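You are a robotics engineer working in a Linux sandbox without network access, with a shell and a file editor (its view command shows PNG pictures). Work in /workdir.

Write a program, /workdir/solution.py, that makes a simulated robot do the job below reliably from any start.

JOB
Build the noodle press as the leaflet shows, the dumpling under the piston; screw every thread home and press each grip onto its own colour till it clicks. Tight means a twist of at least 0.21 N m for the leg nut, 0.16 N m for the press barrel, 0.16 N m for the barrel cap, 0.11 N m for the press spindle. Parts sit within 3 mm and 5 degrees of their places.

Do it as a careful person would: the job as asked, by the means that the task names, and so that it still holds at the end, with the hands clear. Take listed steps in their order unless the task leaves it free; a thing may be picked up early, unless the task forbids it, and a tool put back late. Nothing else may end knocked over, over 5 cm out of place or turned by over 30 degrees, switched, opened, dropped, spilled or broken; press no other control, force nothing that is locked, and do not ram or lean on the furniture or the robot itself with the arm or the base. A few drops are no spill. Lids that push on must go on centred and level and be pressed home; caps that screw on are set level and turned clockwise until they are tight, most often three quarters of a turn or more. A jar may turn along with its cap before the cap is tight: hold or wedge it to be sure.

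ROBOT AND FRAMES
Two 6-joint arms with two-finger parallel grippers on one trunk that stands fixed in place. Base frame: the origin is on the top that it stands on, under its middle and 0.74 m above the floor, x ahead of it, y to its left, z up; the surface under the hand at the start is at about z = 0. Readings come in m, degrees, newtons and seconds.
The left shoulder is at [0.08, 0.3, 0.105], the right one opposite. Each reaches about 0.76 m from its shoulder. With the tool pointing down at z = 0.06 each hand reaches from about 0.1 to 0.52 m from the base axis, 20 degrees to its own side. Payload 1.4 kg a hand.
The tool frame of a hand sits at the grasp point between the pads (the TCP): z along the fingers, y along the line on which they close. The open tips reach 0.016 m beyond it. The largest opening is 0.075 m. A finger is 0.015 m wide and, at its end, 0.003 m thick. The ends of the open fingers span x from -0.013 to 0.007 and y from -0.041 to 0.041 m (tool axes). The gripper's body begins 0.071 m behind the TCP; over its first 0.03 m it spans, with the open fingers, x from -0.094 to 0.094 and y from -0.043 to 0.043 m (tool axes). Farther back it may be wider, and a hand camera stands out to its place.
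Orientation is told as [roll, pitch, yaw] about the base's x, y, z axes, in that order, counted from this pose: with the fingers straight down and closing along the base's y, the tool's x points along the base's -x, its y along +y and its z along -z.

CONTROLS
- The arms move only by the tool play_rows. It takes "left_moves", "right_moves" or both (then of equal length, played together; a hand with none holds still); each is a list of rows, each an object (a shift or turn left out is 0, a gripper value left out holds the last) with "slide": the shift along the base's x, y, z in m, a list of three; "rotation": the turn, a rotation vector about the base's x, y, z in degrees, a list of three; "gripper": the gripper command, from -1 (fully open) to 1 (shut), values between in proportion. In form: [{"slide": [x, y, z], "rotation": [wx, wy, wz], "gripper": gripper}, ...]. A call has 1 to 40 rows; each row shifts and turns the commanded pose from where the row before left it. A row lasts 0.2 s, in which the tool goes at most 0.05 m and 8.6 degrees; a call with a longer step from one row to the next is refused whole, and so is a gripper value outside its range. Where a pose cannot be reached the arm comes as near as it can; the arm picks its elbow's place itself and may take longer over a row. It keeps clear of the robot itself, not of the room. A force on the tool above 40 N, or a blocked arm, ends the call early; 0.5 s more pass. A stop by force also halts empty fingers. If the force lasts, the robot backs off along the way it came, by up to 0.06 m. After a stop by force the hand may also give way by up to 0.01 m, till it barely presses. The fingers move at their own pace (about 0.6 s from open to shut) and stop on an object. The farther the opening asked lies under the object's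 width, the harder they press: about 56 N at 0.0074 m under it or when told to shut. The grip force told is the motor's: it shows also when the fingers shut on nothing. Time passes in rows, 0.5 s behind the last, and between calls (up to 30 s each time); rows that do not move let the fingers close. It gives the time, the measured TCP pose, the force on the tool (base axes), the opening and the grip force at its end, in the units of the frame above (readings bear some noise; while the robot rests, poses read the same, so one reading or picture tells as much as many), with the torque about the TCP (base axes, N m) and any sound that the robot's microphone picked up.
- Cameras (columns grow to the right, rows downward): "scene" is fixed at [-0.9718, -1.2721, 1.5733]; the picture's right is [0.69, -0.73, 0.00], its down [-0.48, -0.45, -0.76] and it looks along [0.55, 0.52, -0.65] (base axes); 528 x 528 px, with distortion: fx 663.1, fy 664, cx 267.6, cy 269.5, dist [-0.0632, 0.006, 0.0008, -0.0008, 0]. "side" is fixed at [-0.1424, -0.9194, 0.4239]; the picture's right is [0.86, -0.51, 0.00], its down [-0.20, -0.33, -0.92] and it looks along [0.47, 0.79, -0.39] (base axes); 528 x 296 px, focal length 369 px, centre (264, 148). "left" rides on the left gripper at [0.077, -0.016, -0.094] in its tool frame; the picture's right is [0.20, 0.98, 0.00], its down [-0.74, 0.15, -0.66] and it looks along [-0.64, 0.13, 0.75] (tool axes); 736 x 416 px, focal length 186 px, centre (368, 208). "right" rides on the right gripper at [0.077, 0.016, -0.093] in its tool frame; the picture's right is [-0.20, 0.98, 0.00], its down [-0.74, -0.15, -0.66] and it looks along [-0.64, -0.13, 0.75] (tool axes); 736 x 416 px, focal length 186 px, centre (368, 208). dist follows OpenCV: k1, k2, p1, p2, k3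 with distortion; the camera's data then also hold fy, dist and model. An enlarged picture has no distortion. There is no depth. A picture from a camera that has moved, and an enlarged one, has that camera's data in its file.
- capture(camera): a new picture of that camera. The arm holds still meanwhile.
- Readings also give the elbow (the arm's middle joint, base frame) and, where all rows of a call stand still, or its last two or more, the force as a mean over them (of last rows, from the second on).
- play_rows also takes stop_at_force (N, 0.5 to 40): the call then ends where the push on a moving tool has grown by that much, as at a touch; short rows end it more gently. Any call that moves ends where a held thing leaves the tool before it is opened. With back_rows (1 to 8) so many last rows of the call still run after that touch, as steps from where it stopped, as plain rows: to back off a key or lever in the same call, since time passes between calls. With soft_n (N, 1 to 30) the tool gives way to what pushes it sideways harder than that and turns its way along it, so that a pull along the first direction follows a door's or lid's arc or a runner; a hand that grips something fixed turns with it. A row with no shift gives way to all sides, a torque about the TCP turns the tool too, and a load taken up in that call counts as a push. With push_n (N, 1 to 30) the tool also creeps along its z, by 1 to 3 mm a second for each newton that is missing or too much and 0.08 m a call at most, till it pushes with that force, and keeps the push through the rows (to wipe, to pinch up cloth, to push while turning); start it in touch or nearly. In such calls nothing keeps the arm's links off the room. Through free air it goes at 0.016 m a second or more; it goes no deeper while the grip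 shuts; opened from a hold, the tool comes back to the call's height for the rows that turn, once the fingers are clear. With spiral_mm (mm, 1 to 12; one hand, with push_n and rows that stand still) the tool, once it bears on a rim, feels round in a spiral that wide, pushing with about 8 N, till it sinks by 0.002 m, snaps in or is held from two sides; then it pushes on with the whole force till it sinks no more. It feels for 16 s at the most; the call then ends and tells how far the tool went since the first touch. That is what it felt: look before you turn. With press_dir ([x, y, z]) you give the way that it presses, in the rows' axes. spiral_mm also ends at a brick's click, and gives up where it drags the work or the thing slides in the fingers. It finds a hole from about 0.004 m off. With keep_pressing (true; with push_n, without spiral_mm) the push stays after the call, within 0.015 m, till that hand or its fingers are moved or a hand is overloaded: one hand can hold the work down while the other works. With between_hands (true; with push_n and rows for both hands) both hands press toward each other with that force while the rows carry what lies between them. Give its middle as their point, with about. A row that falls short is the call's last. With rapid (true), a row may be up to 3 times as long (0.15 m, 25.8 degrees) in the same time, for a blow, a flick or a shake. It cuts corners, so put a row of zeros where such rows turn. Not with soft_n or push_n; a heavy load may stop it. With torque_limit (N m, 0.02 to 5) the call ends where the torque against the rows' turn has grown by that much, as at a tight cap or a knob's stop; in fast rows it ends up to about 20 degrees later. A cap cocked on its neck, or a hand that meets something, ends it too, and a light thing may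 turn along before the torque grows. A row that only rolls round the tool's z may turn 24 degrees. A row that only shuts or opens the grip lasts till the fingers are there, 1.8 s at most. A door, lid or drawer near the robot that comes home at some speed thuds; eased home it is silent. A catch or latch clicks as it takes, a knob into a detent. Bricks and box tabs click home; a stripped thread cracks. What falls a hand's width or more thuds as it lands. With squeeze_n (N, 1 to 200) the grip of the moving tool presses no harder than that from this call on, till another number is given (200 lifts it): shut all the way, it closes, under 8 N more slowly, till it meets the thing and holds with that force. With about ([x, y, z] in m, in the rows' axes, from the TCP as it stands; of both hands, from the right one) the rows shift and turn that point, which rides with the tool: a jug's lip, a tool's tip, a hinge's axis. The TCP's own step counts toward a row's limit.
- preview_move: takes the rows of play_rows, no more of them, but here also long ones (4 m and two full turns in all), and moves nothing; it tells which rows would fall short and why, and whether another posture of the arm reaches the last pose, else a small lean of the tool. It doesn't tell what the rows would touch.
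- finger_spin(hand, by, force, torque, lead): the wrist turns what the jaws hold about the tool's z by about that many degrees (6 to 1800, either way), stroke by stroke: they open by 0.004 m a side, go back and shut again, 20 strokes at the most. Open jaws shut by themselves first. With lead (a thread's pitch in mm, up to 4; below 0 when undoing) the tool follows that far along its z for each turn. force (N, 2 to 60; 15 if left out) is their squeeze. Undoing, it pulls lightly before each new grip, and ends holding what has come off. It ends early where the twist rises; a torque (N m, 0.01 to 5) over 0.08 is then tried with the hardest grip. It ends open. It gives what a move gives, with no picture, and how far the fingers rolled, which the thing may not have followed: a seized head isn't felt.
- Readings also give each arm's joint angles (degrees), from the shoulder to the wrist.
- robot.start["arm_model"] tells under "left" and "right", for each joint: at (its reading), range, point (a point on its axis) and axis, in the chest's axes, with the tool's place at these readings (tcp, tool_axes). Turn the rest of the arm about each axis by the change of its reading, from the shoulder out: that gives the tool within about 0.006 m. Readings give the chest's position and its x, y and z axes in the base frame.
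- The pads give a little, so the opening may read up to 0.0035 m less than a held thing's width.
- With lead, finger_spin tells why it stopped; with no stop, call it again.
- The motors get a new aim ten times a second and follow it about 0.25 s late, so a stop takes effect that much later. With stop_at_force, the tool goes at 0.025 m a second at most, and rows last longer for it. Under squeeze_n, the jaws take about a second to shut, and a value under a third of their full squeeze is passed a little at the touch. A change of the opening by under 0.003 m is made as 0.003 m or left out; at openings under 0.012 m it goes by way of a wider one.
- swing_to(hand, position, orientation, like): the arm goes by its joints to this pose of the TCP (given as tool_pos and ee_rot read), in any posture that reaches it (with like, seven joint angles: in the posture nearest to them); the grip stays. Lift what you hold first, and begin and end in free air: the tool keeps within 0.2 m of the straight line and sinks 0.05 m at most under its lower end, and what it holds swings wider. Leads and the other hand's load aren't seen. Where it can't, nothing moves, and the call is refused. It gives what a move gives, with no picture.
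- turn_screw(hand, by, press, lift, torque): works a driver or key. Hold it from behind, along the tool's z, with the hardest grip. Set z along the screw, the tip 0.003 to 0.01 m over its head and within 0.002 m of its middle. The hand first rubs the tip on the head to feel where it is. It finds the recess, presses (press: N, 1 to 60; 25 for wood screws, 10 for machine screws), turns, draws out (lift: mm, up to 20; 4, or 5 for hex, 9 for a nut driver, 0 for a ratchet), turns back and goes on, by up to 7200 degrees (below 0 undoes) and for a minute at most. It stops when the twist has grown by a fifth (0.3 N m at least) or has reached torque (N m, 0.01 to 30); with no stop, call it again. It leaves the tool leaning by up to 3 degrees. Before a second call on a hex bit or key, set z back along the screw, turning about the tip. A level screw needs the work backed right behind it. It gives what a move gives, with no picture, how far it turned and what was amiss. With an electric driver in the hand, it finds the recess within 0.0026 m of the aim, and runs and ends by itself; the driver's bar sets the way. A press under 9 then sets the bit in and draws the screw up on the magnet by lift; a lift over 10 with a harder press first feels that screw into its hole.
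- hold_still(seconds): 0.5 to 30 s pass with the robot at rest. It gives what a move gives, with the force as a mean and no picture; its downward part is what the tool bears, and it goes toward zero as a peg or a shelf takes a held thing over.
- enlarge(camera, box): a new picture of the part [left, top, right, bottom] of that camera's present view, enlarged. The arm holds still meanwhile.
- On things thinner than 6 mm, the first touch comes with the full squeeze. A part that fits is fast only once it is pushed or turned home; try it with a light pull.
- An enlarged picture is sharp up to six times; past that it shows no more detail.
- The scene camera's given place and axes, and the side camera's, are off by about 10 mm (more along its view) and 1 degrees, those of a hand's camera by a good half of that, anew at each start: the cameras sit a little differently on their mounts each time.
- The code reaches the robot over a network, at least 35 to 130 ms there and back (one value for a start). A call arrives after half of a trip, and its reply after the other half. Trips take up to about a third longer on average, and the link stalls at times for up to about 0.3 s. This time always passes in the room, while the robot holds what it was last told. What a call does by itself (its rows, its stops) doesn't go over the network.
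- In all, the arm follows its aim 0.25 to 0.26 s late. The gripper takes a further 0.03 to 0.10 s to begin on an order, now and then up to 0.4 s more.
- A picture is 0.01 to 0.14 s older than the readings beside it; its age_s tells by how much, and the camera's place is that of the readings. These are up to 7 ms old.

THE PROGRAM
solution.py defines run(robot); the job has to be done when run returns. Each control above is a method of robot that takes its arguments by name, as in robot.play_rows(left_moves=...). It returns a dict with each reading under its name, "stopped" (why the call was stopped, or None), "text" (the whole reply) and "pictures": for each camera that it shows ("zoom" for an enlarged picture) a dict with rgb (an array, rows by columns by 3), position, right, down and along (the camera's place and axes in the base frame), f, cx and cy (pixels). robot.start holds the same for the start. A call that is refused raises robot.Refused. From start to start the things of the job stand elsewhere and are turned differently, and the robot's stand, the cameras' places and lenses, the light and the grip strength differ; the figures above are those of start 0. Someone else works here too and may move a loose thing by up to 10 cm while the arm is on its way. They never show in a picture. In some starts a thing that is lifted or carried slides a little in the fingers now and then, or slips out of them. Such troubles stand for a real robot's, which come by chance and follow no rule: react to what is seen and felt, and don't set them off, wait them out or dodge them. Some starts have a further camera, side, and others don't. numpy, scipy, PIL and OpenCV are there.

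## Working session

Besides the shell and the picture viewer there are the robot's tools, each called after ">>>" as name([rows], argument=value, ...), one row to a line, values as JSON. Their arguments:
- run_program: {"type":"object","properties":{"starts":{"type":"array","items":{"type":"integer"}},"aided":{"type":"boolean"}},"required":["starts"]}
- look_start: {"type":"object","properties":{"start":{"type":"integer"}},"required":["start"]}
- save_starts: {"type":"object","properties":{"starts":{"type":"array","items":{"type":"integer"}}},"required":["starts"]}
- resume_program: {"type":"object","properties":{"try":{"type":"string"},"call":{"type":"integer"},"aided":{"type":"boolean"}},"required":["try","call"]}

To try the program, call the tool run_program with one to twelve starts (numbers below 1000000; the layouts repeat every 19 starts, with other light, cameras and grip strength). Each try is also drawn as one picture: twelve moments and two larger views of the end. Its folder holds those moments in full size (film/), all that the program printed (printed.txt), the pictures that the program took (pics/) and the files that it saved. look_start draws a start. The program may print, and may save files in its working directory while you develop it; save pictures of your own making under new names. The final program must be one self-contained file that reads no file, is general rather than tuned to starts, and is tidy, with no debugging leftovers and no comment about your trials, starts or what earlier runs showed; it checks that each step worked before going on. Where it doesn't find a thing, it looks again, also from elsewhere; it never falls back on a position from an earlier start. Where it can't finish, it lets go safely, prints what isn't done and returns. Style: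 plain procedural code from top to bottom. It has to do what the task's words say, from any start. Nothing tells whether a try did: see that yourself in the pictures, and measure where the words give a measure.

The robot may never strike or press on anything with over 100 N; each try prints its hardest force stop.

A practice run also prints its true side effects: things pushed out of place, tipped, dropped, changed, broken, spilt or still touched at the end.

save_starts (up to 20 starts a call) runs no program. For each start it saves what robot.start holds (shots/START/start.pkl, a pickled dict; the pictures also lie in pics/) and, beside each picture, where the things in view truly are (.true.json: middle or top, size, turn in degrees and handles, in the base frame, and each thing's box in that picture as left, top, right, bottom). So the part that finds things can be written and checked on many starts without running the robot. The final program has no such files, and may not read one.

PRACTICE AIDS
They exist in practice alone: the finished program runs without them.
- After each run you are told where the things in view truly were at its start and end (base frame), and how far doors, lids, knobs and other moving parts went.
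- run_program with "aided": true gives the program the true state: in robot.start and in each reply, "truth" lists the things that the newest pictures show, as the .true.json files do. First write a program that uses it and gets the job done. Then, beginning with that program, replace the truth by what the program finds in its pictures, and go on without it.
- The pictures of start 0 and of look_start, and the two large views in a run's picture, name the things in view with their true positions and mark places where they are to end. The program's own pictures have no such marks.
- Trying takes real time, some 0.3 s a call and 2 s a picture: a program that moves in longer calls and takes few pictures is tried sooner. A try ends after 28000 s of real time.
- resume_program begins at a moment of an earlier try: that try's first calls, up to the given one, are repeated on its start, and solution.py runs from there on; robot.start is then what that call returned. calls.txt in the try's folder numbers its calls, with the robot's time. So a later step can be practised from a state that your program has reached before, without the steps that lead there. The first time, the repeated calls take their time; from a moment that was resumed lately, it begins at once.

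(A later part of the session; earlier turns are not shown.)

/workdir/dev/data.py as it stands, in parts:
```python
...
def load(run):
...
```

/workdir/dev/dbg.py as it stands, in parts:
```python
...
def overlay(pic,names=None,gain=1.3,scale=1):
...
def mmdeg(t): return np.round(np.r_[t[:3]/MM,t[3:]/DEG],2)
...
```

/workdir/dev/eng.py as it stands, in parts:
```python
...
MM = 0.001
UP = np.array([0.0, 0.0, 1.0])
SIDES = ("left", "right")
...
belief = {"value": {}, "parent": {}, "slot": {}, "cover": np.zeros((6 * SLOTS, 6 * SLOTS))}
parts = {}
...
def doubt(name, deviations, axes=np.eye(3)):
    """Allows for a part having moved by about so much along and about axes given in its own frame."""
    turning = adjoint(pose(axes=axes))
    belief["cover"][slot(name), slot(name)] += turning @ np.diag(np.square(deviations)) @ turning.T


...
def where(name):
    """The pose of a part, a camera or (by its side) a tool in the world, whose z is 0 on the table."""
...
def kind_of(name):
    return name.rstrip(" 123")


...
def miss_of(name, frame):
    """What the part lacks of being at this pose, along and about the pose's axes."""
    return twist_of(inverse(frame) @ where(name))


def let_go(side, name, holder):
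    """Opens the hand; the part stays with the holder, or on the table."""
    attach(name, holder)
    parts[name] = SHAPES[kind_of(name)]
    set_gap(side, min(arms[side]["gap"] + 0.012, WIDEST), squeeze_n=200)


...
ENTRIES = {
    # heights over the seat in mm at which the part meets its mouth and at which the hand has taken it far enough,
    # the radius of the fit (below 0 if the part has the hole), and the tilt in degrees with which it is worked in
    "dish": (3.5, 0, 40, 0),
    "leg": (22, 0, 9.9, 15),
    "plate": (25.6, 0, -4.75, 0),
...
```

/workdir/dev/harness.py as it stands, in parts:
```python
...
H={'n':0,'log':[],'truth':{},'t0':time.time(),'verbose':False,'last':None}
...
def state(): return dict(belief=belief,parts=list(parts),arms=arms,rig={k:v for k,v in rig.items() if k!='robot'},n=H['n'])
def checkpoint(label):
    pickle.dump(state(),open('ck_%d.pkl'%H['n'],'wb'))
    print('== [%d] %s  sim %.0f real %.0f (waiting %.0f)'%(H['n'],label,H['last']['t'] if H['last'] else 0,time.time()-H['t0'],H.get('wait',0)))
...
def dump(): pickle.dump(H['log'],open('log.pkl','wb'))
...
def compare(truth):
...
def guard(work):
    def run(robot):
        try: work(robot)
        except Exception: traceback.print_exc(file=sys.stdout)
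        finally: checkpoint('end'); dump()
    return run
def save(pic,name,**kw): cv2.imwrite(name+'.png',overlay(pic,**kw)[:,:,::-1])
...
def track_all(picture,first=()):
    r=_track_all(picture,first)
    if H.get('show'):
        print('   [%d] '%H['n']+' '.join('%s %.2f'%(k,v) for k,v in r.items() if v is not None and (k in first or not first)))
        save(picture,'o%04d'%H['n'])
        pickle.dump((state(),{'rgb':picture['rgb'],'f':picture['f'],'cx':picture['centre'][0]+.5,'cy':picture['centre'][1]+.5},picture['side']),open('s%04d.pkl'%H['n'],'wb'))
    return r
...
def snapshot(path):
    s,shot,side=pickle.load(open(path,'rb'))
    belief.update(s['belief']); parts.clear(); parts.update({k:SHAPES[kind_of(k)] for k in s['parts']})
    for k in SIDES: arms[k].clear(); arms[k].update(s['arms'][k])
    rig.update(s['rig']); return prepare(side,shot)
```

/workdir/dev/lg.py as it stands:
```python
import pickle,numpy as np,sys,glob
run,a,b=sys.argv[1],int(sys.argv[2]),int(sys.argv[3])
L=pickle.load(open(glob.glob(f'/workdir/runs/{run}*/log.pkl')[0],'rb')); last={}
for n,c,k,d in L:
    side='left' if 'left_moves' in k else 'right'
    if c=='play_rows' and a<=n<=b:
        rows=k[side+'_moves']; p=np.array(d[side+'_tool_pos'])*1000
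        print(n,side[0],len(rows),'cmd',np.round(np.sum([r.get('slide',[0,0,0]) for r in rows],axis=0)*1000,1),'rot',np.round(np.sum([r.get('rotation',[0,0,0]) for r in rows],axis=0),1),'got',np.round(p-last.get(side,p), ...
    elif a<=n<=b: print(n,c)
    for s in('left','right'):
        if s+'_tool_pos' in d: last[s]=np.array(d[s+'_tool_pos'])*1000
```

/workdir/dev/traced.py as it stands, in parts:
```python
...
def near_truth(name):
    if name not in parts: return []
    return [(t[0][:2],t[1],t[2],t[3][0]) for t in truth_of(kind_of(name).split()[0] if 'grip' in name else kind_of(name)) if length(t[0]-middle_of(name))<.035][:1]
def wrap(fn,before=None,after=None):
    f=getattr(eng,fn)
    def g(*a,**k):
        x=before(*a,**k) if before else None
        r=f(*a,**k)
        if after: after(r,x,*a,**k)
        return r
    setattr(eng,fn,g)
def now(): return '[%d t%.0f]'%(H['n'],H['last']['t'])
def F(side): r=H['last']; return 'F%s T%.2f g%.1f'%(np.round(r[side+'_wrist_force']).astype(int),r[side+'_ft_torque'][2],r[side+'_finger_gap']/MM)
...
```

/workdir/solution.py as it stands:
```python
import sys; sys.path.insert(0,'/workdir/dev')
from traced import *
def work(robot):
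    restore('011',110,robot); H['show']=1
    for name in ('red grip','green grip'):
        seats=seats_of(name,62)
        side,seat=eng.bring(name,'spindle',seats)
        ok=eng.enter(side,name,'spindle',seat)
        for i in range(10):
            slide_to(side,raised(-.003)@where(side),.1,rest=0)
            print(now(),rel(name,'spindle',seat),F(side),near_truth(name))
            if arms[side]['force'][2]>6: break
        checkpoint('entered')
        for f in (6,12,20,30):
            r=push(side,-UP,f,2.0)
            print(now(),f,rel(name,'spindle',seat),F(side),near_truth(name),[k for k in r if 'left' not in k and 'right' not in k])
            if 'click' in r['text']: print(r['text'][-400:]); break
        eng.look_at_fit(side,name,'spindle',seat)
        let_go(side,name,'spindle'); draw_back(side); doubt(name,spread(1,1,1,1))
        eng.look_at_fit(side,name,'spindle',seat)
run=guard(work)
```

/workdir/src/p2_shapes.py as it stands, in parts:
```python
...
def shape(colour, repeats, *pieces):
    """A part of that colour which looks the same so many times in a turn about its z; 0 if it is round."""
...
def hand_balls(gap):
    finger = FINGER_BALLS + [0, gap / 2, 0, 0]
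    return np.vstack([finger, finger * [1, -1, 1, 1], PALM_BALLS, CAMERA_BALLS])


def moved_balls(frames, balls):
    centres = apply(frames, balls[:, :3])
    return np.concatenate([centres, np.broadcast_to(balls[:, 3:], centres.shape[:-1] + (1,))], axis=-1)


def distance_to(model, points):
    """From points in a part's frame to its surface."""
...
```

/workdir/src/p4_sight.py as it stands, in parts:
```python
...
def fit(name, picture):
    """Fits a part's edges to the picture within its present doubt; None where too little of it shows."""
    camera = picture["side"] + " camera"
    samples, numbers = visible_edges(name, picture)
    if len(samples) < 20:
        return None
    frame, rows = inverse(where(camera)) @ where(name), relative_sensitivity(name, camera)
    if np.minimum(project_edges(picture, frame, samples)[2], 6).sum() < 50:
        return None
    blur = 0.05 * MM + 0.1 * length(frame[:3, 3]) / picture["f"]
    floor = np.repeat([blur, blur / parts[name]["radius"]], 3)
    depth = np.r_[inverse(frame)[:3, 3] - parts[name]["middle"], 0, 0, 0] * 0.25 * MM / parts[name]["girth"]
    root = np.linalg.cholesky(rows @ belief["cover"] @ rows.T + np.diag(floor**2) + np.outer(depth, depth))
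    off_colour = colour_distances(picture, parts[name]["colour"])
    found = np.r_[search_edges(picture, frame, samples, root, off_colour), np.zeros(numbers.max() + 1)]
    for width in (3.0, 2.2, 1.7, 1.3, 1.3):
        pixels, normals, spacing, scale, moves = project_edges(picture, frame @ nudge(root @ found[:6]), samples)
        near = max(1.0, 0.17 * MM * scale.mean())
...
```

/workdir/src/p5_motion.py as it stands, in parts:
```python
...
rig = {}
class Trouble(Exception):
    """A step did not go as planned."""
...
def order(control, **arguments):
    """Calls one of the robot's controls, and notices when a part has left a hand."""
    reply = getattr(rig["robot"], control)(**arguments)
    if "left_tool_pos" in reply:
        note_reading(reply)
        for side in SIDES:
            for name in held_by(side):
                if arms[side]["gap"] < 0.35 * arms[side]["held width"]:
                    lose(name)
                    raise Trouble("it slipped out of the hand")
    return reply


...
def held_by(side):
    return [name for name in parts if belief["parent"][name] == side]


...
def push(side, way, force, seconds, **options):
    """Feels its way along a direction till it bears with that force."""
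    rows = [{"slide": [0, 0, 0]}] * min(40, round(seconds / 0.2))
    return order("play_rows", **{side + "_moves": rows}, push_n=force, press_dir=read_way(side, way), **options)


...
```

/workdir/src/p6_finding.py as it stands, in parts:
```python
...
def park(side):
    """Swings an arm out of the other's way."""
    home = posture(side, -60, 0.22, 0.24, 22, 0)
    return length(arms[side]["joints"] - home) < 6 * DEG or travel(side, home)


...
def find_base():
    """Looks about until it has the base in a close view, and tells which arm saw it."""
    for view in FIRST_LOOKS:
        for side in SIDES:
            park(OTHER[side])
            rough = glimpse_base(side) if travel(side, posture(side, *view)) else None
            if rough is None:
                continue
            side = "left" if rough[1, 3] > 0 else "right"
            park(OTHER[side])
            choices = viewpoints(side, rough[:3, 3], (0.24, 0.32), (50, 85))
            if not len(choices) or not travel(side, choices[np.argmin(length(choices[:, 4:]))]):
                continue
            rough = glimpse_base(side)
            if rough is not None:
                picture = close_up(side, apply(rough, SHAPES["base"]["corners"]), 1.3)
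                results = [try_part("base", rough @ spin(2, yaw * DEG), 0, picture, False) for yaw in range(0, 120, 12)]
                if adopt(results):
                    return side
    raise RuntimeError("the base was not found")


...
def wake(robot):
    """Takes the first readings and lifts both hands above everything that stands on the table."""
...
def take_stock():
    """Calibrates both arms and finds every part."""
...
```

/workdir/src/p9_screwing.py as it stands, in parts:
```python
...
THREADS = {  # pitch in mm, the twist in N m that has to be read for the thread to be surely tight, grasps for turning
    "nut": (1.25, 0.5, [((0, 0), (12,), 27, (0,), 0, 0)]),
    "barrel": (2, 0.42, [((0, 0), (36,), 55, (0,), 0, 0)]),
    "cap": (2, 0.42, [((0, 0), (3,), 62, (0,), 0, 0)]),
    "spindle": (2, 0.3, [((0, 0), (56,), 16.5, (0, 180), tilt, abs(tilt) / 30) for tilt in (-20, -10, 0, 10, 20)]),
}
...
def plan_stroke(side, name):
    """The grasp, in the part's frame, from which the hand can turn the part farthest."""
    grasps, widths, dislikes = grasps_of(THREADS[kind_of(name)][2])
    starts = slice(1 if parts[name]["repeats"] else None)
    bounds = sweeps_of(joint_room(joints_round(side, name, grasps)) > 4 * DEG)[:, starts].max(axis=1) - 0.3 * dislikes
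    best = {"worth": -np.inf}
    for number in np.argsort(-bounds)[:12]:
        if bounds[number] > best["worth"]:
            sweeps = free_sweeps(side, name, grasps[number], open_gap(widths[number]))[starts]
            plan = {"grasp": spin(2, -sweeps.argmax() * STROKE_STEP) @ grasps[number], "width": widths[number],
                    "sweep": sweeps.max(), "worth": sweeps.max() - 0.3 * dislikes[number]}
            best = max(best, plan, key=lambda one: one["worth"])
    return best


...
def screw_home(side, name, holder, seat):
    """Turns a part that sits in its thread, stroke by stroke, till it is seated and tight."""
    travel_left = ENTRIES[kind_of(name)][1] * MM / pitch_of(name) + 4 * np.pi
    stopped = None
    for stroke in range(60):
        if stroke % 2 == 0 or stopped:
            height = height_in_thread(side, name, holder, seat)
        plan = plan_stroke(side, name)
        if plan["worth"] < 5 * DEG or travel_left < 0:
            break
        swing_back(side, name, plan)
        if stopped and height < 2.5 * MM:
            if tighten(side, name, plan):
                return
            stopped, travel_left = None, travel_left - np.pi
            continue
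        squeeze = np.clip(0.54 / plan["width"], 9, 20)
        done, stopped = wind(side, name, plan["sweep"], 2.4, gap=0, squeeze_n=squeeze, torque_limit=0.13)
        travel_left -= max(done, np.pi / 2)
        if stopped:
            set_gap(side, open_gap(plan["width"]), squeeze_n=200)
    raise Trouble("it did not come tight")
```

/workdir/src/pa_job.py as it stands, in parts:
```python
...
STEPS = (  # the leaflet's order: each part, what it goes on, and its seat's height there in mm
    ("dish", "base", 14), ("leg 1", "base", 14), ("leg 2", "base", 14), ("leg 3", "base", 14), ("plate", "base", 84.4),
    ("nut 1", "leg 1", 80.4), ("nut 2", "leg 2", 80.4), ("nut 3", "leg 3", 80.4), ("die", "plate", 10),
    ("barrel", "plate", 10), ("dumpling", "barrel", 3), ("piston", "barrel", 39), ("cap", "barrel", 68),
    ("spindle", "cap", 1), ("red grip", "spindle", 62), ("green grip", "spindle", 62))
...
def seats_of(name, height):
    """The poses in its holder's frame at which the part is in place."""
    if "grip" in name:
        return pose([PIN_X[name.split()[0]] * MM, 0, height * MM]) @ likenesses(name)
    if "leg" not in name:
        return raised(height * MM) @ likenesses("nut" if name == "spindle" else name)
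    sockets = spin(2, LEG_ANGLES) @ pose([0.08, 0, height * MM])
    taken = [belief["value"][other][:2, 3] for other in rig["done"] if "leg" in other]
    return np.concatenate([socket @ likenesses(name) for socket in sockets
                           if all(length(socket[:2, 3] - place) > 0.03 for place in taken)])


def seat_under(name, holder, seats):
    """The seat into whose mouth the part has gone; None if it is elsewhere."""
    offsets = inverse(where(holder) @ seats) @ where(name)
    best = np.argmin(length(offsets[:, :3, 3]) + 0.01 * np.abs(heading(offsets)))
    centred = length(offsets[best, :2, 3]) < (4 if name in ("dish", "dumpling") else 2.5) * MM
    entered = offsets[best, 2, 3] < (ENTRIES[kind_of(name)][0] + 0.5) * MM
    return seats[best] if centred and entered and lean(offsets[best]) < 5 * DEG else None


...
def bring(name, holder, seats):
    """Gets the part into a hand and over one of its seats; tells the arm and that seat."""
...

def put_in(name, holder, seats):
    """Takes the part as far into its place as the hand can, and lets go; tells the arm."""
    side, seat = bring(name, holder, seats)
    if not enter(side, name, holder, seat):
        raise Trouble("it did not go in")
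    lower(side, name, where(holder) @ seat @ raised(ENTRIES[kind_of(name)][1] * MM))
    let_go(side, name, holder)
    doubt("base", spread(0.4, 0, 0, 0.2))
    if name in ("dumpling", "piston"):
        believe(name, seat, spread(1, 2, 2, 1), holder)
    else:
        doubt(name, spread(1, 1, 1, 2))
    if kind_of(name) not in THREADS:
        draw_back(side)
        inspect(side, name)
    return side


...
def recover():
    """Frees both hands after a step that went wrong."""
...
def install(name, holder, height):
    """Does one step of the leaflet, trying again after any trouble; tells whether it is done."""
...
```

View /workdir/pics/a.png

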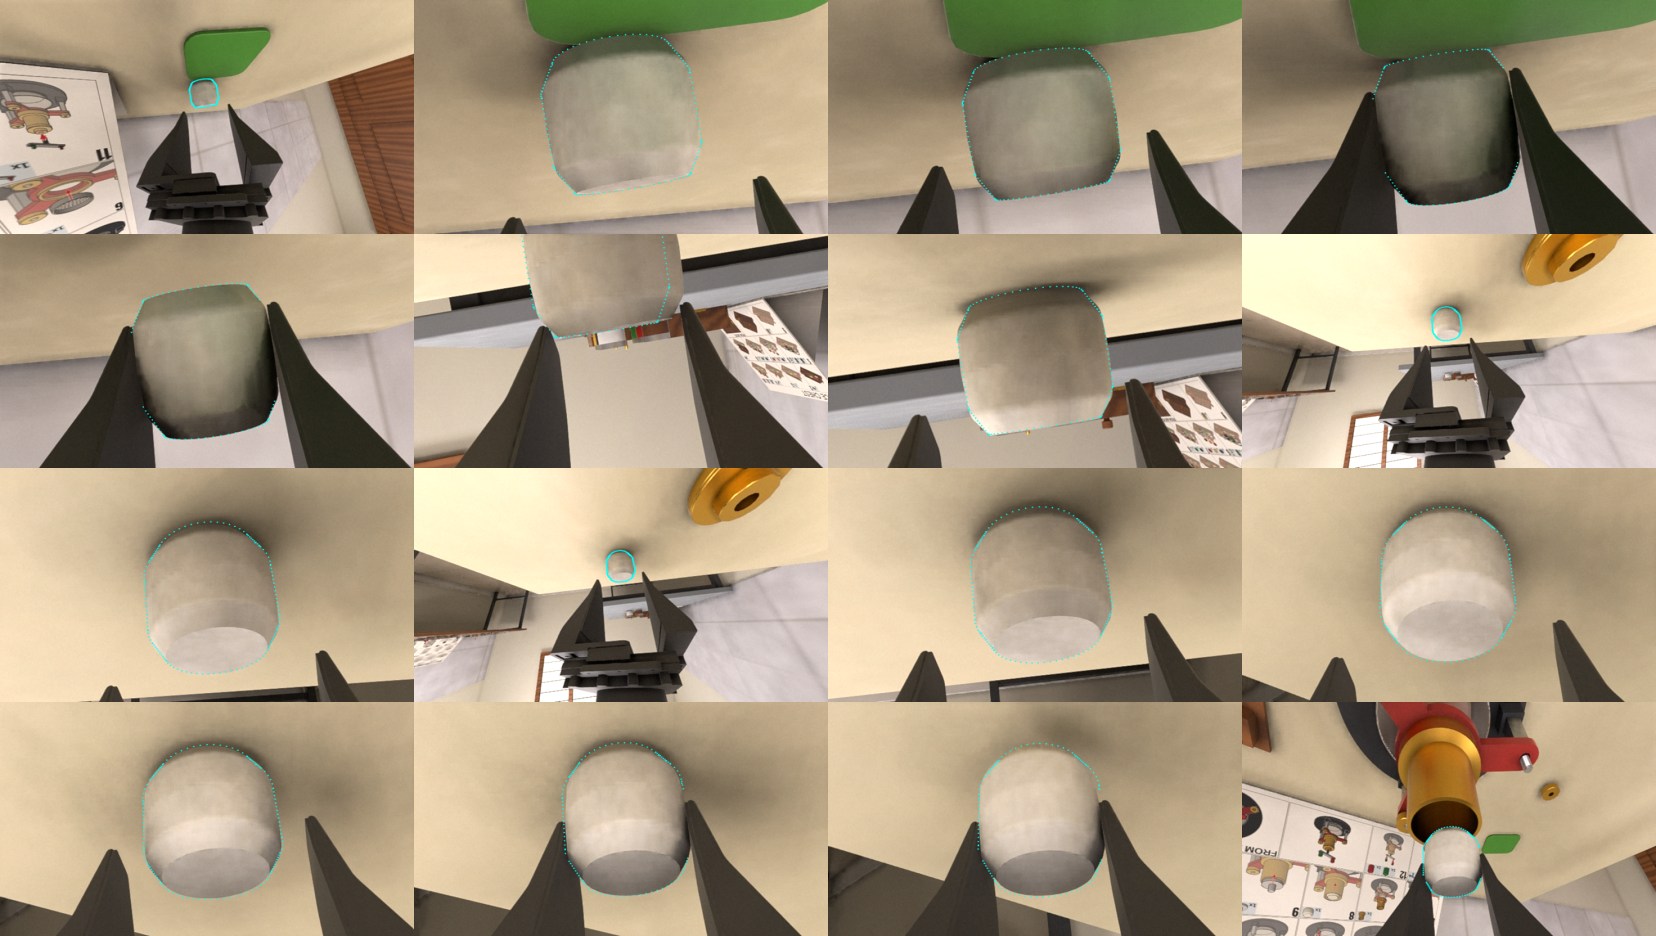

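```bash
cd /workdir; python - <<'E'
def sub(path,a,b,count=1):
    s=open(path).read(); assert a in s,(path,a); open(path,'w').write(s.replace(a,b,count))
sub('src/p4_sight.py','blur = 0.05 * MM + 0.1','blur = (0.8 if parts[name].get("soft") else 0.05) * MM + 0.1')
P='src/p9_screwing.py'
sub(P,'''    "spindle": (2, 0.3, [((0, 0), (56,), 16.5, (0, 180), tilt, abs(tilt) / 30) for tilt in (-20, -10, 0, 10, 20)]),''',
'''    "spindle": (4, 0.33, [((0, 0), (56,), 16.5, (0, 180), tilt, abs(tilt) / 60) for tilt in range(-45, 50, 15)]),''')
sub(P,'''    starts = slice(1 if parts[name]["repeats"] else None)
''','''    starts = slice(1 if parts[name]["repeats"] else None)
    if name == "spindle":
        balls = moved_balls(grasps, hand_balls(widths[0] + 4 * MM))
        rooms = distance_to(parts[name], balls[..., :3].reshape(-1, 3)).reshape(len(grasps), -1) - balls[..., 3]
        dislikes = dislikes + 9 * (rooms.min(axis=1) < 0.5 * MM)
''')
sub(P,'if stroke % 2 == 0 or stopped:','if stroke % 2 == 0 or stopped or name == "spindle":')
sub(P,'''        if stopped and height < 2.5 * MM:''','''        if stopped and height < (25 if name == "spindle" else 2.5) * MM:''')
P='src/p5_motion.py'
sub(P,'''    reply = getattr(rig["robot"], control)(**arguments)
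''','''    try:
        reply = getattr(rig["robot"], control)(**arguments)
    except rig["robot"].Refused as refusal:
        raise Trouble(str(refusal)) from None
    rig["clicked"] = rig.get("clicked") or "click" in reply["text"]
''')
P='src/pa_job.py'
sub(P,'''    entered = offsets[best, 2, 3] < (ENTRIES[kind_of(name)][0] + 0.5) * MM
''','''    entered = offsets[best, 2, 3] < (ENTRIES[kind_of(name)][0] + 0.5 if kind_of(name) in THREADS else 2.5) * MM
''')
sub(P,'''    """The seat into whose mouth the part has gone; None if it is elsewhere."""''','''    """The seat on which the part sits, or in whose thread; None if it is elsewhere."""''')
sub(P,'''def put_in(name, holder, seats):
    """Takes the part as far into its place as the hand can, and lets go; tells the arm."""
    side, seat = bring(name, holder, seats)
''','''def press_home(side):
    """Presses the held grip down its pin, harder each time, till it clicks."""
    for force in (12, 20, 28, 34):
        if not rig["clicked"]:
            push(side, -UP, force, 2.4)


def put_in(name, holder, seats):
    """Takes the part as far into its place as the hand can, and lets go; tells the arm."""
    side, seat = bring(name, holder, seats)
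    rig["clicked"] = False
''')
sub(P,'''    let_go(side, name, holder)
    doubt("base"''','''    if "grip" in name:
        press_home(side)
    let_go(side, name, holder)
    doubt("base"''')
open(P,'a').write('''

def leave():
    """Sets down what is still held and takes both hands away from the press."""
    for _ in range(3):
        try:
            recover()
            if all([park(side) for side in SIDES]):
                return
        except Trouble as trouble:
            print(f"leaving: {trouble}")


def run(robot):
    wake(robot)
    try:
        take_stock()
        for step in STEPS:
            if not install(*step):
                break
    except Trouble as trouble:
        print(trouble)
    leave()
    missing = [name for name, _, _ in STEPS if name not in rig["done"]]
    print("Not done: " + ", ".join(missing) if missing else "The press is built.")
''')
sub('src/p6_finding.py','raise RuntimeError("the base was not found")','raise Trouble("the base was not found")')
E
python dev/build.py; cat >> dev/traced.py <<'E'
wrap('lower',None,lambda r,x,side,name,frame: print('  ',now(),'lowered',mmdeg(miss_of(name,frame)).round(1)[:5],F(side),near_truth(name)))
wrap('push',None,lambda r,x,side,way,force,seconds,**o: print('  ',now(),'push',force,F(side),where(side)[:3,3].round(4),[near_truth(n) for n in held_by(side)]))
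def _stock(r,x):
    compare(H['truth']) if H['truth'] else None; checkpoint('stock')
wrap('take_stock',None,_stock)
_fl=eng.fit_loosely
def _loose(name,picture,dev):
    r=_fl(name,picture,dev)
    if r and dev[4]>.1 and r['match']>.5: print('  ',now(),'SLID?',name,'%.2f'%r['match'],mmdeg(r['change']).round(1))
    return r
eng.fit_loosely=_loose
def whole(robot):
    H['last']=robot.start; H['truth']=robot.start.get('truth',[]); H['show']=1
    eng.run(robot)
E
python - <<'E'
s=open('/workdir/dev/harness.py').read()
s=s.replace("""        print('   [%d] '%H['n']+' '.join('%s %.2f'%(k,v) for k,v in r.items() if v is not None and (k in first or not first)))
        save(picture,'o%04d'%H['n'])
""","""        open('matches.txt','a').write('[%d] '%H['n']+' '.join('%s %.2f'%(k,v) for k,v in r.items() if v is not None)+'\\n')
""")
s=s.replace("""picture['side']),open('s%04d.pkl'%H['n'],'wb'))""","""picture['side']),open('s%04d.pkl'%H['n'],'wb'))""")
s=s.replace("pickle.dump((state(),{'rgb':picture['rgb'],","st=state(); st['belief']=belief|{'cover':belief['cover'].astype(np.float32)}\n        pickle.dump((st,{'rgb':cv2.imencode('.jpg',picture['rgb'],[cv2.IMWRITE_JPEG_QUALITY,97])[1],")
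s=s.replace("    s,shot,side=pickle.load(open(path,'rb'))\n","    s,shot,side=pickle.load(open(path,'rb'))\n    if shot['rgb'].ndim<3: shot['rgb']=cv2.imdecode(shot['rgb'],1); s['belief']['cover']=s['belief']['cover'].astype(float)+1e-11*np.eye(len(s['belief']['cover']))\n")
open('/workdir/dev/harness.py','w').write(s)
E
cat > dev/sh.py <<'E'
# usage: sh.py run cols [numbers or a-b ...]  -> pics/a.png overlays drawn from snapshots
from harness import *
import glob
run=sorted(glob.glob('/workdir/runs/%s*'%sys.argv[1]))[-1]; cols=int(sys.argv[2])
fs=sorted(glob.glob(run+'/s[0-9]*.pkl')); sel=[]
for a in sys.argv[3:]:
    lo,hi=(map(int,a.split('-')) if '-' in a else (int(a),int(a)))
    sel+=[f for f in fs if lo<=int(f[-8:-4])<=hi]
ims=[]
for f in sel[:24]:
    i=np.ascontiguousarray(overlay(snapshot(f))[:,:,::-1]); size={1:(736,416),2:(736,416),3:(480,271)}.get(cols,(400,226))
    i=cv2.resize(i,size,interpolation=cv2.INTER_AREA)
    cv2.putText(i,f[-8:-4],(5,20),0,.6,(255,255,255),2); ims.append(i)
h,w=ims[0].shape[:2]; rows=-(-len(ims)//cols)
W=np.zeros((rows*h,cols*w,3),np.uint8)
for k,i in enumerate(ims): W[k//cols*h:k//cols*h+h,k%cols*w:k%cols*w+w]=i
cv2.imwrite('/workdir/pics/a.png',W); print(run,len(ims),'of',len(sel),W.shape)
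E
cat > dev/full.py <<'E'
import sys; sys.path.insert(0,'/workdir/dev')
from traced import *
import contextlib
def run(robot):
    with open('trace.txt','w',buffering=1) as f, contextlib.redirect_stdout(f):
        guard(whole)(robot)
    L=open('trace.txt').read().split('\n')
    keep=[l[:130] for l in L if l and not l.startswith((' ','==','[')) or 'FAILED' in l or 'SLID' in l]
    print('\n'.join(keep[-25:]))
E
cp dev/full.py solution.py; df -h /workdir | tail -1; du -sh runs; python dev/layouts.py | head -30
```

```text
2090 lines
/dev/vda        252G  2.6G   79G   4% /
1.1G	runs
```

>>> run_program(starts=[1], aided=true)

```text
start 1: the program ran to its end; ended at 1234 s after 936 calls; force stops 0; side effects: none; picture: runs/049_start1/film.png
truly, at the start (base frame, m): press base middle [0.33, 0.227, 0.018], turned -90.0 degrees; noodle dish middle [0.086, 0.532, 0.014], turned 18.0 degrees; press leg middle [0.493, 0.078, 0.054], turned -106.0 degrees; press leg middle [0.48, 0.03, 0.054], turned -106.0 degrees; press leg middle [0.466, -0.018, 0.054], turned -106.0 degrees; press top plate middle [0.398, 0.486, 0.009], turned -20.0 degrees; noodle die middle [0.152, 0.097, 0.008], turned 25.0 degrees; rice dumpling middle [0.482, 0.177, 0.018], turned -75.0 degrees; press piston middle [0.252, -0.169, 0.015], turned -20.0 degrees; leg nut middle [0.405, -0.14, 0.007], turned 93.0 degrees; leg nut middle [0.183, -0.036, 0.007], turned 163.0 degrees; leg nut middle [0.302, 0.04, 0.007], turned -86.0 degrees; press barrel middle [0.322, 0.705, 0.039], turned -150.0 degrees; barrel cap middle [0.102, 0.003, 0.014], turned 93.0 degrees; press spindle middle [0.449, -0.076, 0.046], turned -16.0 degrees; red spindle grip middle [0.237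, 0.378, 0.011], turned -88.0 degrees
truly, at the end (base frame, m): press base middle [0.33, 0.227, 0.018], turned -90.0 degrees; noodle dish middle [0.33, 0.226, 0.028], turned -93.0 degrees; press leg middle [0.29, 0.157, 0.062], turned -121.0 degrees; press leg middle [0.409, 0.227, 0.062], turned -91.0 degrees; press leg middle [0.29, 0.296, 0.062], turned -59.0 degrees; press top plate middle [0.35, 0.228, 0.092], turned -90.0 degrees; noodle die middle [0.33, 0.227, 0.101], turned 61.0 degrees; rice dumpling middle [0.329, 0.228, 0.119], turned -71.0 degrees; press piston middle [0.331, 0.227, 0.155], turned 32.0 degrees; leg nut middle [0.29, 0.296, 0.101], turned -176.0 degrees; leg nut middle [0.29, 0.157, 0.101], turned -175.0 degrees; leg nut middle [0.409, 0.227, 0.101], turned -60.0 degrees; press barrel middle [0.33, 0.227, 0.133], turned 172.0 degrees; barrel cap middle [0.33, 0.227, 0.175], turned 172.0 degrees; press spindle middle [0.443, 0.272, 0.012], turned -23.0 degrees; red spindle grip middle [0.237, 0.378, 0.011], turned -88.0 degrees
nut 3: it does not sit in its place
nut 3: it does not sit in its thread
spindle: it did not come tight
spindle: it did not come tight
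spindle: it did not come tight
spindle: it did not come tight
spindle: it did not come tight
spindle: it did not come tight
spindle: it did not come tight
spindle: it did not come tight
spindle: it did not come tight
spindle: it did not come tight
[934 t1224] FAILED spindle []
Not done: spindle, red grip, green grip
```

```bash
cd /workdir
grep -v "wind\|height" runs/049*/trace.txt | cut -c1-190 | head -120
```

```text
  gauge [-12.59  -3.45  -0.08] median 1.3 missing: []
== [91] stock  sim 89 real 73 (waiting 57)
[93 t92] take dish left cost 0.79 placing 0.59 tilt 33 [0.077 0.527 0.   ]
   [118 t117] fit 0.72 [ 2.5 -4.  15.5 -0.1 -0.4] [-0.6 -3.1 15.3  0.1 -0.6] F[ 2  1 -1] T-0.03 g4.2 [([0.327, 0.229], -95.0, 1, 0.029)]
   [122 t122] entered [ 0.2  1.5 -1.2  0.  -0.2] F[-3  0  2] T0.03 g4.2
   [123 t122] lowered [ 0.2  1.5 -1.2  0.  -0.2] F[-2  0  3] T0.00 g4.2 [([0.33, 0.226], -93.0, 1, 0.013)]
[126 t125] DONE dish [([0.33, 0.226], -93.0, 0, 0.014)]
== [126] dish  sim 125 real 100 (waiting 81)
[126 t125] take leg 1 left cost 1.07 placing 0.40 tilt 23 [0.475 0.079 0.006]
   [145 t144] fit 0.79 [-3.8  3.  34.8  0.3  1.1] [-4.5  2.8 34.7  0.5  1.5] F[ 2 -1  0] T0.04 g13.4 [([0.287, 0.161], -120.0, 1, 0.05)]
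   [153 t153] fit 0.73 [ 0.7  1.9 26.9  0.1  0.1] [-0.3  1.9 26.9  0.1  0.5] F[-2  1 -3] T0.02 g13.4 [([0.29, 0.159], -121.0, 1, 0.042)]
   [159 t161] entered [ 0.8 -0.  16.9  0.8 -0.6] F[ 2 -1  0] T-0.04 g13.4
   [163 t166] lowered [ 1.2 -0.1 -1.3  0.9 -1.2] F[-1  1 12] T0.25 g13.4 [([0.289, 0.157], -120.0, 2, 0.015)]
[167 t171] DONE leg 1 [([0.29, 0.157], -120.0, 0, 0.014)]
== [167] leg 1  sim 171 real 142 (waiting 120)
[167 t171] take leg 2 left cost 1.30 placing 0.41 tilt 23 [0.466 0.024 0.006]
   [184 t187] fit 0.89 [-7.2  3.3 30.8  0.6  1.7] [-6.2  3.7 31.   0.5  2. ] F[ 3 -1  0] T0.02 g13.4 [([0.405, 0.23], -90.0, 1, 0.045)]
   [190 t196] entered [-0.2  0.9 15.2  1.   0.7] F[-4  2 -2] T-0.03 g13.4
   [194 t200] lowered [-0.7  0.9  0.4  0.9  0.7] F[-1  0 12] T0.09 g13.4 [([0.409, 0.227], -92.0, 0, 0.014)]
[198 t206] DONE leg 2 [([0.41, 0.227], -92.0, 0, 0.014)]
== [198] leg 2  sim 206 real 175 (waiting 150)
[198 t206] take leg 3 left cost 1.70 placing 0.56 tilt 23 [ 0.454 -0.025  0.006]
   [217 t226] fit 0.83 [ 4.7  1.7 36.2  0.  -1.8] [ 3.4  1.2 36.3 -0.1 -1.7] F[ 1 -1  0] T-0.06 g13.4 [([0.29, 0.298], -61.0, 2, 0.05)]
   [223 t234] entered [ 0.1  0.6 15.7  0.7 -0.5] F[2 0 1] T-0.03 g13.4
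   [227 t238] lowered [ 0.4  0.8 -0.7  0.6 -0.9] F[ 0  0 10] T0.07 g13.4 [([0.289, 0.296], -62.0, 1, 0.014)]
[231 t244] DONE leg 3 [([0.289, 0.296], -61.0, 0, 0.014)]
== [231] leg 3  sim 244 real 209 (waiting 182)
[231 t244] take plate left cost 0.97 placing 0.37 tilt 8 [0.379 0.463 0.   ]
   [253 t266] fit 0.82 [-1.   5.8 39.7  1.5 -0.6] [-1.2  4.5 39.6  1.2 -0.4] F[ 1 -1 -1] T-0.01 g62.3 []
   [257 t270] entered [ 0.3 -0.1 21.3 -0.1  0.1] F[ 2 -1  0] T0.02 g62.3
   [261 t275] lowered [ 0.1  0.2 -0.6 -0.3  0.1] F[3 0 4] T0.01 g62.3 []
[264 t278] DONE plate []
== [264] plate  sim 278 real 241 (waiting 211)
[266 t280] take nut 1 left cost 0.51 placing 0.33 tilt 8 [ 0.17  -0.043 -0.   ]
   [291 t300] fit 0.79 [-1.7  4.3 30.   0.4  1.4] [-1.   3.6 30.2  0.5  1.4] F[0 0 0] T0.01 g26.6 [([0.286, 0.159], -161.0, 1, 0.124)]
   [297 t308] entered [ 0.1 -2.  11.3 -0.4 -0.4] F[ 2 -1  0] T-0.01 g26.6
   [299 t310] lowered [-0.9  0.3 -0.  -0.2 -0.1] F[ 1 -1  8] T-0.03 g26.6 [([0.289, 0.157], -160.0, 1, 0.101)]
   [335] stopped in row 10 (left hand): the torque grew by the amount asked; the commanded pose is now the measured one
[346 t429] DONE nut 1 [([0.29, 0.157], -175.0, 0, 0.094)]
== [346] nut 1  sim 429 real 402 (waiting 368)
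[346 t429] take nut 2 left cost 0.62 placing 0.40 tilt 15 [0.291 0.035 0.   ]
   [367 t451] fit 0.00 [-3.8 11.7 24.6  2.4  0.4] [-3.9 11.2 24.9  2.4  0.2] F[ 3 -1  0] T0.04 g26.8 [([0.4, 0.231], -43.0, 3, 0.119)]
   [373 t458] entered [ 2.1 -2.3 10.7 -0.6  0.1] F[4 0 0] T-0.07 g26.8
   [374 t460] lowered [ 1.6 -0.7 -0.8 -0.2  0. ] F[ 3  0 -1] T-0.02 g26.8 [([0.409, 0.227], -45.0, 0, 0.101)]
   [427] stopped in row 10 (left hand): the torque grew by the amount asked; the commanded pose is now the measured one
[438 t582] DONE nut 2 [([0.409, 0.227], -61.0, 0, 0.094)]
== [438] nut 2  sim 582 real 560 (waiting 522)
[438 t582] take nut 3 left cost 2.50 placing 0.63 tilt 30 [ 0.395 -0.144  0.   ]
   [459 t606] fit 0.75 [-7.2  5.6 25.6  1.7  1.9] [-8.   4.8 24.8  0.9  0.1] F[1 0 1] T0.00 g25.1 [([0.279, 0.293], 126.0, 1, 0.118)]
   [465 t614] entered [ 2.8 -1.6 12.2 -0.7 -0.1] F[ 0  0 -1] T-0.05 g25.1
   [467 t616] lowered [ 2.6 -0.4  0.2 -0.7 -0.5] F[-1  0 10] T-0.02 g25.1 [([0.289, 0.297], 127.0, 1, 0.101)]
nut 3: it does not sit in its place
[472 t621] take nut 3 left cost 0.91 placing 0.44 tilt 15 [0.279 0.293 0.101]
   [493 t638] fit 0.85 [ 0.4  4.5 28.7  1.4  0.5] [ 0.6  4.4 28.5  1.9  0.4] F[1 0 1] T-0.06 g26.6 [([0.283, 0.297], 155.0, 3, 0.123)]
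   [499 t646] entered [ 1.2 -4.5 12.3 -1.   0.5] F[ 1  0 -1] T-0.05 g26.6
   [501 t648] lowered [ 0.8 -1.9 -0.6 -0.5  0.3] F[2 1 2] T0.01 g26.6 [([0.289, 0.296], 156.0, 1, 0.101)]
nut 3: it does not sit in its thread
[507 t652] take nut 3 left cost 1.65 placing 0.63 tilt 23 [0.279 0.292 0.101]
   [528 t670] fit 0.83 [-1.9  5.5 28.9  1.5  0.7] [-0.3  4.5 28.8  1.5  0.4] F[0 1 1] T-0.08 g26.8 [([0.286, 0.294], -162.0, 2, 0.122)]
   [536 t679] fit 0.72 [-0.9 -0.2 22.7 -0.2  0.2] [ 0.5  0.8 21.8  0.1  0.2] F[ 0  0 -2] T-0.02 g26.6 [([0.288, 0.296], -162.0, 1, 0.116)]
   [544 t688] fit 0.80 [ 0.3  0.1 22.4 -0.4  0.2] [ 0.8  0.5 22.  -0.3  0.2] F[-1  0 -3] T-0.04 g26.6 [([0.288, 0.296], -162.0, 1, 0.116)]
   [552 t696] fit 0.84 [-0.7 -1.  22.7 -0.1  0.4] [-0.2 -1.3 21.8  0.   0.3] F[-2  1 -2] T-0.02 g26.6 [([0.289, 0.296], -161.0, 1, 0.116)]
   [558 t703] entered [ 0.2 -0.9 11.   0.4  0.4] F[0 0 2] T-0.04 g26.6
   [560 t706] lowered [-0.2 -1.3 -0.2  0.2  0.4] F[-1  0 11] T0.00 g26.6 [([0.289, 0.296], -161.0, 0, 0.101)]
   [602] stopped in row 7 (left hand): the torque grew by the amount asked; the commanded pose is now the measured one
[614 t826] DONE nut 3 [([0.29, 0.296], -176.0, 0, 0.094)]
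== [614] nut 3  sim 826 real 852 (waiting 806)
[616 t827] take die left cost 0.60 placing 0.55 tilt 15 [0.14  0.092 0.   ]
   [640 t850] fit 0.77 [-5.7  2.7 21.8 -0.2  1.4] [-5.2  3.9 21.6  2.8  5.2] F[ 1 -1  0] T0.01 g52.6 [([0.324, 0.228], 62.0, 6, 0.112)]
   [646 t857] entered [ 0.6 -1.4  1.5  0.3  0.6] F[-3  2  0] T0.00 g52.6
   [647 t858] lowered [ 0.6 -1.3  1.1  0.3  0.6] F[-1  0  6] T0.00 g52.6 [([0.331, 0.227], 61.0, 1, 0.095)]
[650 t861] DONE die [([0.331, 0.227], 61.0, 0, 0.094)]
== [650] die  sim 861 real 890 (waiting 842)
[650 t861] take barrel left cost 1.39 placing 0.55 tilt 23 [ 0.308  0.704 -0.   ]
   [669 t883] fit 0.88 [-5.7 -3.2 19.  -1.1  1.6] [-5.4 -2.6 18.3 -1.   1.7] F[ 3 -1 -1] T-0.04 g54.6 [([0.326, 0.228], 173.0, 2, 0.111)]
   [674 t887] fit 0.89 [0.3 0.5 5.1 0.3 0. ] [-0.1  0.1  5.9  0.2  0. ] F[-3  0  7] T0.02 g54.6 [([0.33, 0.227], 172.0, 0, 0.1)]
   [674 t887] entered [-0.1  0.1  5.9  0.2  0. ] F[-3  0  7] T0.02 g54.6
   [675 t888] lowered [-0.2  0.2 -0.   0.2  0. ] F[-1  0 12] T0.05 g54.6 [([0.33, 0.227], 172.0, 0, 0.1)]
   [693] stopped in row 14 (left hand): the torque grew by the amount asked; the commanded pose is now the measured one
[704 t951] DONE barrel [([0.33, 0.227], 172.0, 0, 0.094)]
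== [704] barrel  sim 951 real 1003 (waiting 951)
[704 t951] take dumpling left cost 1.25 placing 0.79 tilt 23 [ 0.471  0.173 -0.   ]
   [724 t974] fit 0.80 [ 0.3  0.2 86.5  0.4 -0.1] [ 0.9  0.3 86.4  0.4 -0.5] F[ 1 -1 -1] T-0.02 g36.4 [([0.331, 0.228], -31.0, 4, 0.182)]
   [728 t979] entered [ 0.6 -0.5 71.2 -0.2  0.1] F[3 0 2] T0.04 g36.4
   [730 t981] lowered [ 0.9 -1.4 -1.1 -0.2  0.1] F[2 0 1] T0.01 g36.4 [([0.332, 0.228], -32.0, 3, 0.16)]
[733 t983] DONE dumpling [([0.329, 0.227], -54.0, 62, 0.087)]
== [733] dumpling  sim 983 real 1031 (waiting 977)
[733 t983] take piston left cost 1.53 placing 0.65 tilt 30 [ 0.24  -0.173  0.   ]
   [753 t1004] fit 0.76 [-3.7 12.  48.4  2.6  1.4] [-2.1  9.8 48.8  2.   1. ] F[3 0 0] T-0.01 g14.6 [([0.323, 0.232], 28.0, 2, 0.18)]
   [759 t1011] entered [ 0.4 -1.4 30.7  0.3  0.7] F[-2  1 -2] T-0.01 g14.6
   [761 t1014] lowered [-0.2 -0.5 -2.5  1.1  0.8] F[3 0 2] T-0.04 g14.6 [([0.329, 0.227], 30.0, 2, 0.152)]
[764 t1016] DONE piston [([0.334, 0.227], 32.0, 21, 0.131)]
== [764] piston  sim 1016 real 1066 (waiting 1010)
[768 t1018] take cap left cost 1.43 placing 1.17 tilt 23 [ 0.089 -0.002  0.   ]
   [792 t1041] fit 0.77 [ 5.5  3.8 21.6  1.6 -0.6] [ 4.9  3.8 21.4  2.  -0.6] F[3 0 1] T-0.04 g30.4 [([0.324, 0.231], -150.0, 2, 0.183)]
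   [797 t1046] fit 0.68 [ 0.5  0.3  8.8 -0.4  0. ] [ 0.9 -0.   9.1 -0.5  0.1] F[0 0 6] T-0.01 g30.4 [([0.328, 0.228], -151.0, 1, 0.172)]
   [797 t1046] entered [ 0.9 -0.   9.1 -0.5  0.1] F[0 0 6] T-0.01 g30.4
   [798 t1047] lowered [ 0.6  0.2  0.7 -0.7  0.2] F[ 0  1 10] T0.00 g30.4 [([0.328, 0.228], -151.0, 1, 0.171)]
   [847] stopped in row 9 (left hand): the torque grew by the amount asked; the commanded pose is now the measured one
[862 t1152] DONE cap [([0.33, 0.227], 172.0, 0, 0.162)]
== [862] cap  sim 1152 real 1254 (waiting 1194)
[862 t1152] take spindle left cost 2.84 placing 1.50 tilt 38 [ 0.438 -0.081  0.006]
   [883 t1173] fit 0.76 [ 1.   4.6 40.9  0.2 -0.3] [-0.6  3.9 41.2  0.2 -0.6] F[ 1  0 -1] T-0.04 g15.5 [([0.328, 0.23], 27.0, 1, 0.203)]
   [891 t1182] fit 0.79 [ 1.7 -3.9 30.2 -0.3  0.3] [-0.6 -2.5 31.8  0.8  1.5] F[ 0  0 -4] T-0.04 g15.5 [([0.332, 0.225], 26.0, 3, 0.192)]
   [899 t1191] fit 0.76 [ 0.8 -3.6 30.6 -0.2  0.2] [-1.1 -5.3 32.4 -2.   1.5] F[-2  2 -5] T-0.03 g15.5 [([0.332, 0.224], 27.0, 3, 0.193)]
   [907 t1200] fit 0.75 [-0.1 -1.2 31.5 -0.   0.1] [-2.3  1.2 32.6  2.2  0.3] F[-1  2 -4] T-0.05 g15.6 [([0.329, 0.227], 27.0, 3, 0.196)]
   [913 t1208] entered [ 0.3 -0.1 22.8 -0.6 -0.3] F[-5  1  3] T0.01 g15.5
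   [914 t1210] lowered [ 1.2 -0.4 11.4 -1.  -0.8] F[-5  0 14] T-0.02 g15.5 [([0.33, 0.227], 26.0, 5, 0.186)]
   [917] heard: thud
   [918] heard: thud
spindle: it did not come tight
spindle: it did not come tight
spindle: it did not come tight
spindle: it did not come tight
spindle: it did not come tight
spindle: it did not come tight
spindle: it did not come tight
spindle: it did not come tight
spindle: it did not come tight
spindle: it did not come tight
```

```bash
cd /workdir; python dev/sh.py 049 3 459 367 493 502-507 724-733 753 764 883 891 915-925; grep -E "^\[(367|459|49[0-9]|50[0-7]|73[0-3]|76[0-9]|91[0-9])\]" runs/049*/matches.txt; python dev/lg.py 049 725 733
```

```text
/workdir/runs/049_start1 12 of 12 (1084, 1440, 3)
[367] nut 2 0.76 plate 0.94 dumpling 0.75
[459] leg 3 0.82 nut 3 0.75 plate 0.75
[491] nut 3 0.85 plate 0.91 base 0.81
[493] leg 3 0.91 nut 3 0.85 plate 0.86 base 0.81
[503] nut 3 0.72 plate 0.95
[733] dumpling 1.00 plate 0.95 base 1.00 barrel 0.81
[764] piston 0.35 barrel 0.78 leaflet 1.00 rack 0.69
[916] cap 0.77 spindle 0.38 leaflet 0.99
725 l 1 cmd [-0.4 -0.6 -5.4] rot [-0.6  0.1 -0.7] got [-4.9  0.4 -6.2] F [1.4, -0.4, 0.8] gap 0.0364  {} 
726 l 1 cmd [ 4.5 -1.  -1.7] rot [-0.4 -1.1 -1.1] got [ 4.5 -1.5 -2.2] F [2.0, -1.3, 2.2] gap 0.0364  {} 
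727 l 1 cmd [-0.   0.4 -1.5] rot [ 0.2 -0.2 -0.5] got [-0.3  0.7 -1.4] F [2.9, -1.3, 1.4] gap 0.0364  {} 
728 l 4 cmd [ 0.2 -0.3 -6.1] rot [0.2 0.1 0.1] got [ 0.9 -0.4 -5.4] F [3.1, -0.5, 2.2] gap 0.0364  {} 
729 l 3 cmd [-0. -0. -6.] rot [0. 0. 0.] got [ 0.4 -1.  -6.3] F [2.4, 0.0, 1.8] gap 0.0364  {} 
730 l 1 cmd [-0.  -0.  -0.1] rot [0. 0. 0.] got [ 0.2 -0.1  0. ] F [2.5, 0.0, 1.1] gap 0.0364  {} 
731 l 1 cmd [0 0 0] rot [0 0 0] got [ 0.  -0.3  0. ] F [1.3, -0.1, 1.3] gap 0.0484  {'squeeze_n': 200} 
732 l 3 cmd [-13.6   3.5  37.5] rot [-0. -0.  0.] got [-8.5  3.6 37.2] F [0.0, -0.3, -1.4] gap 0.0484  {} 
733 enlarge
```

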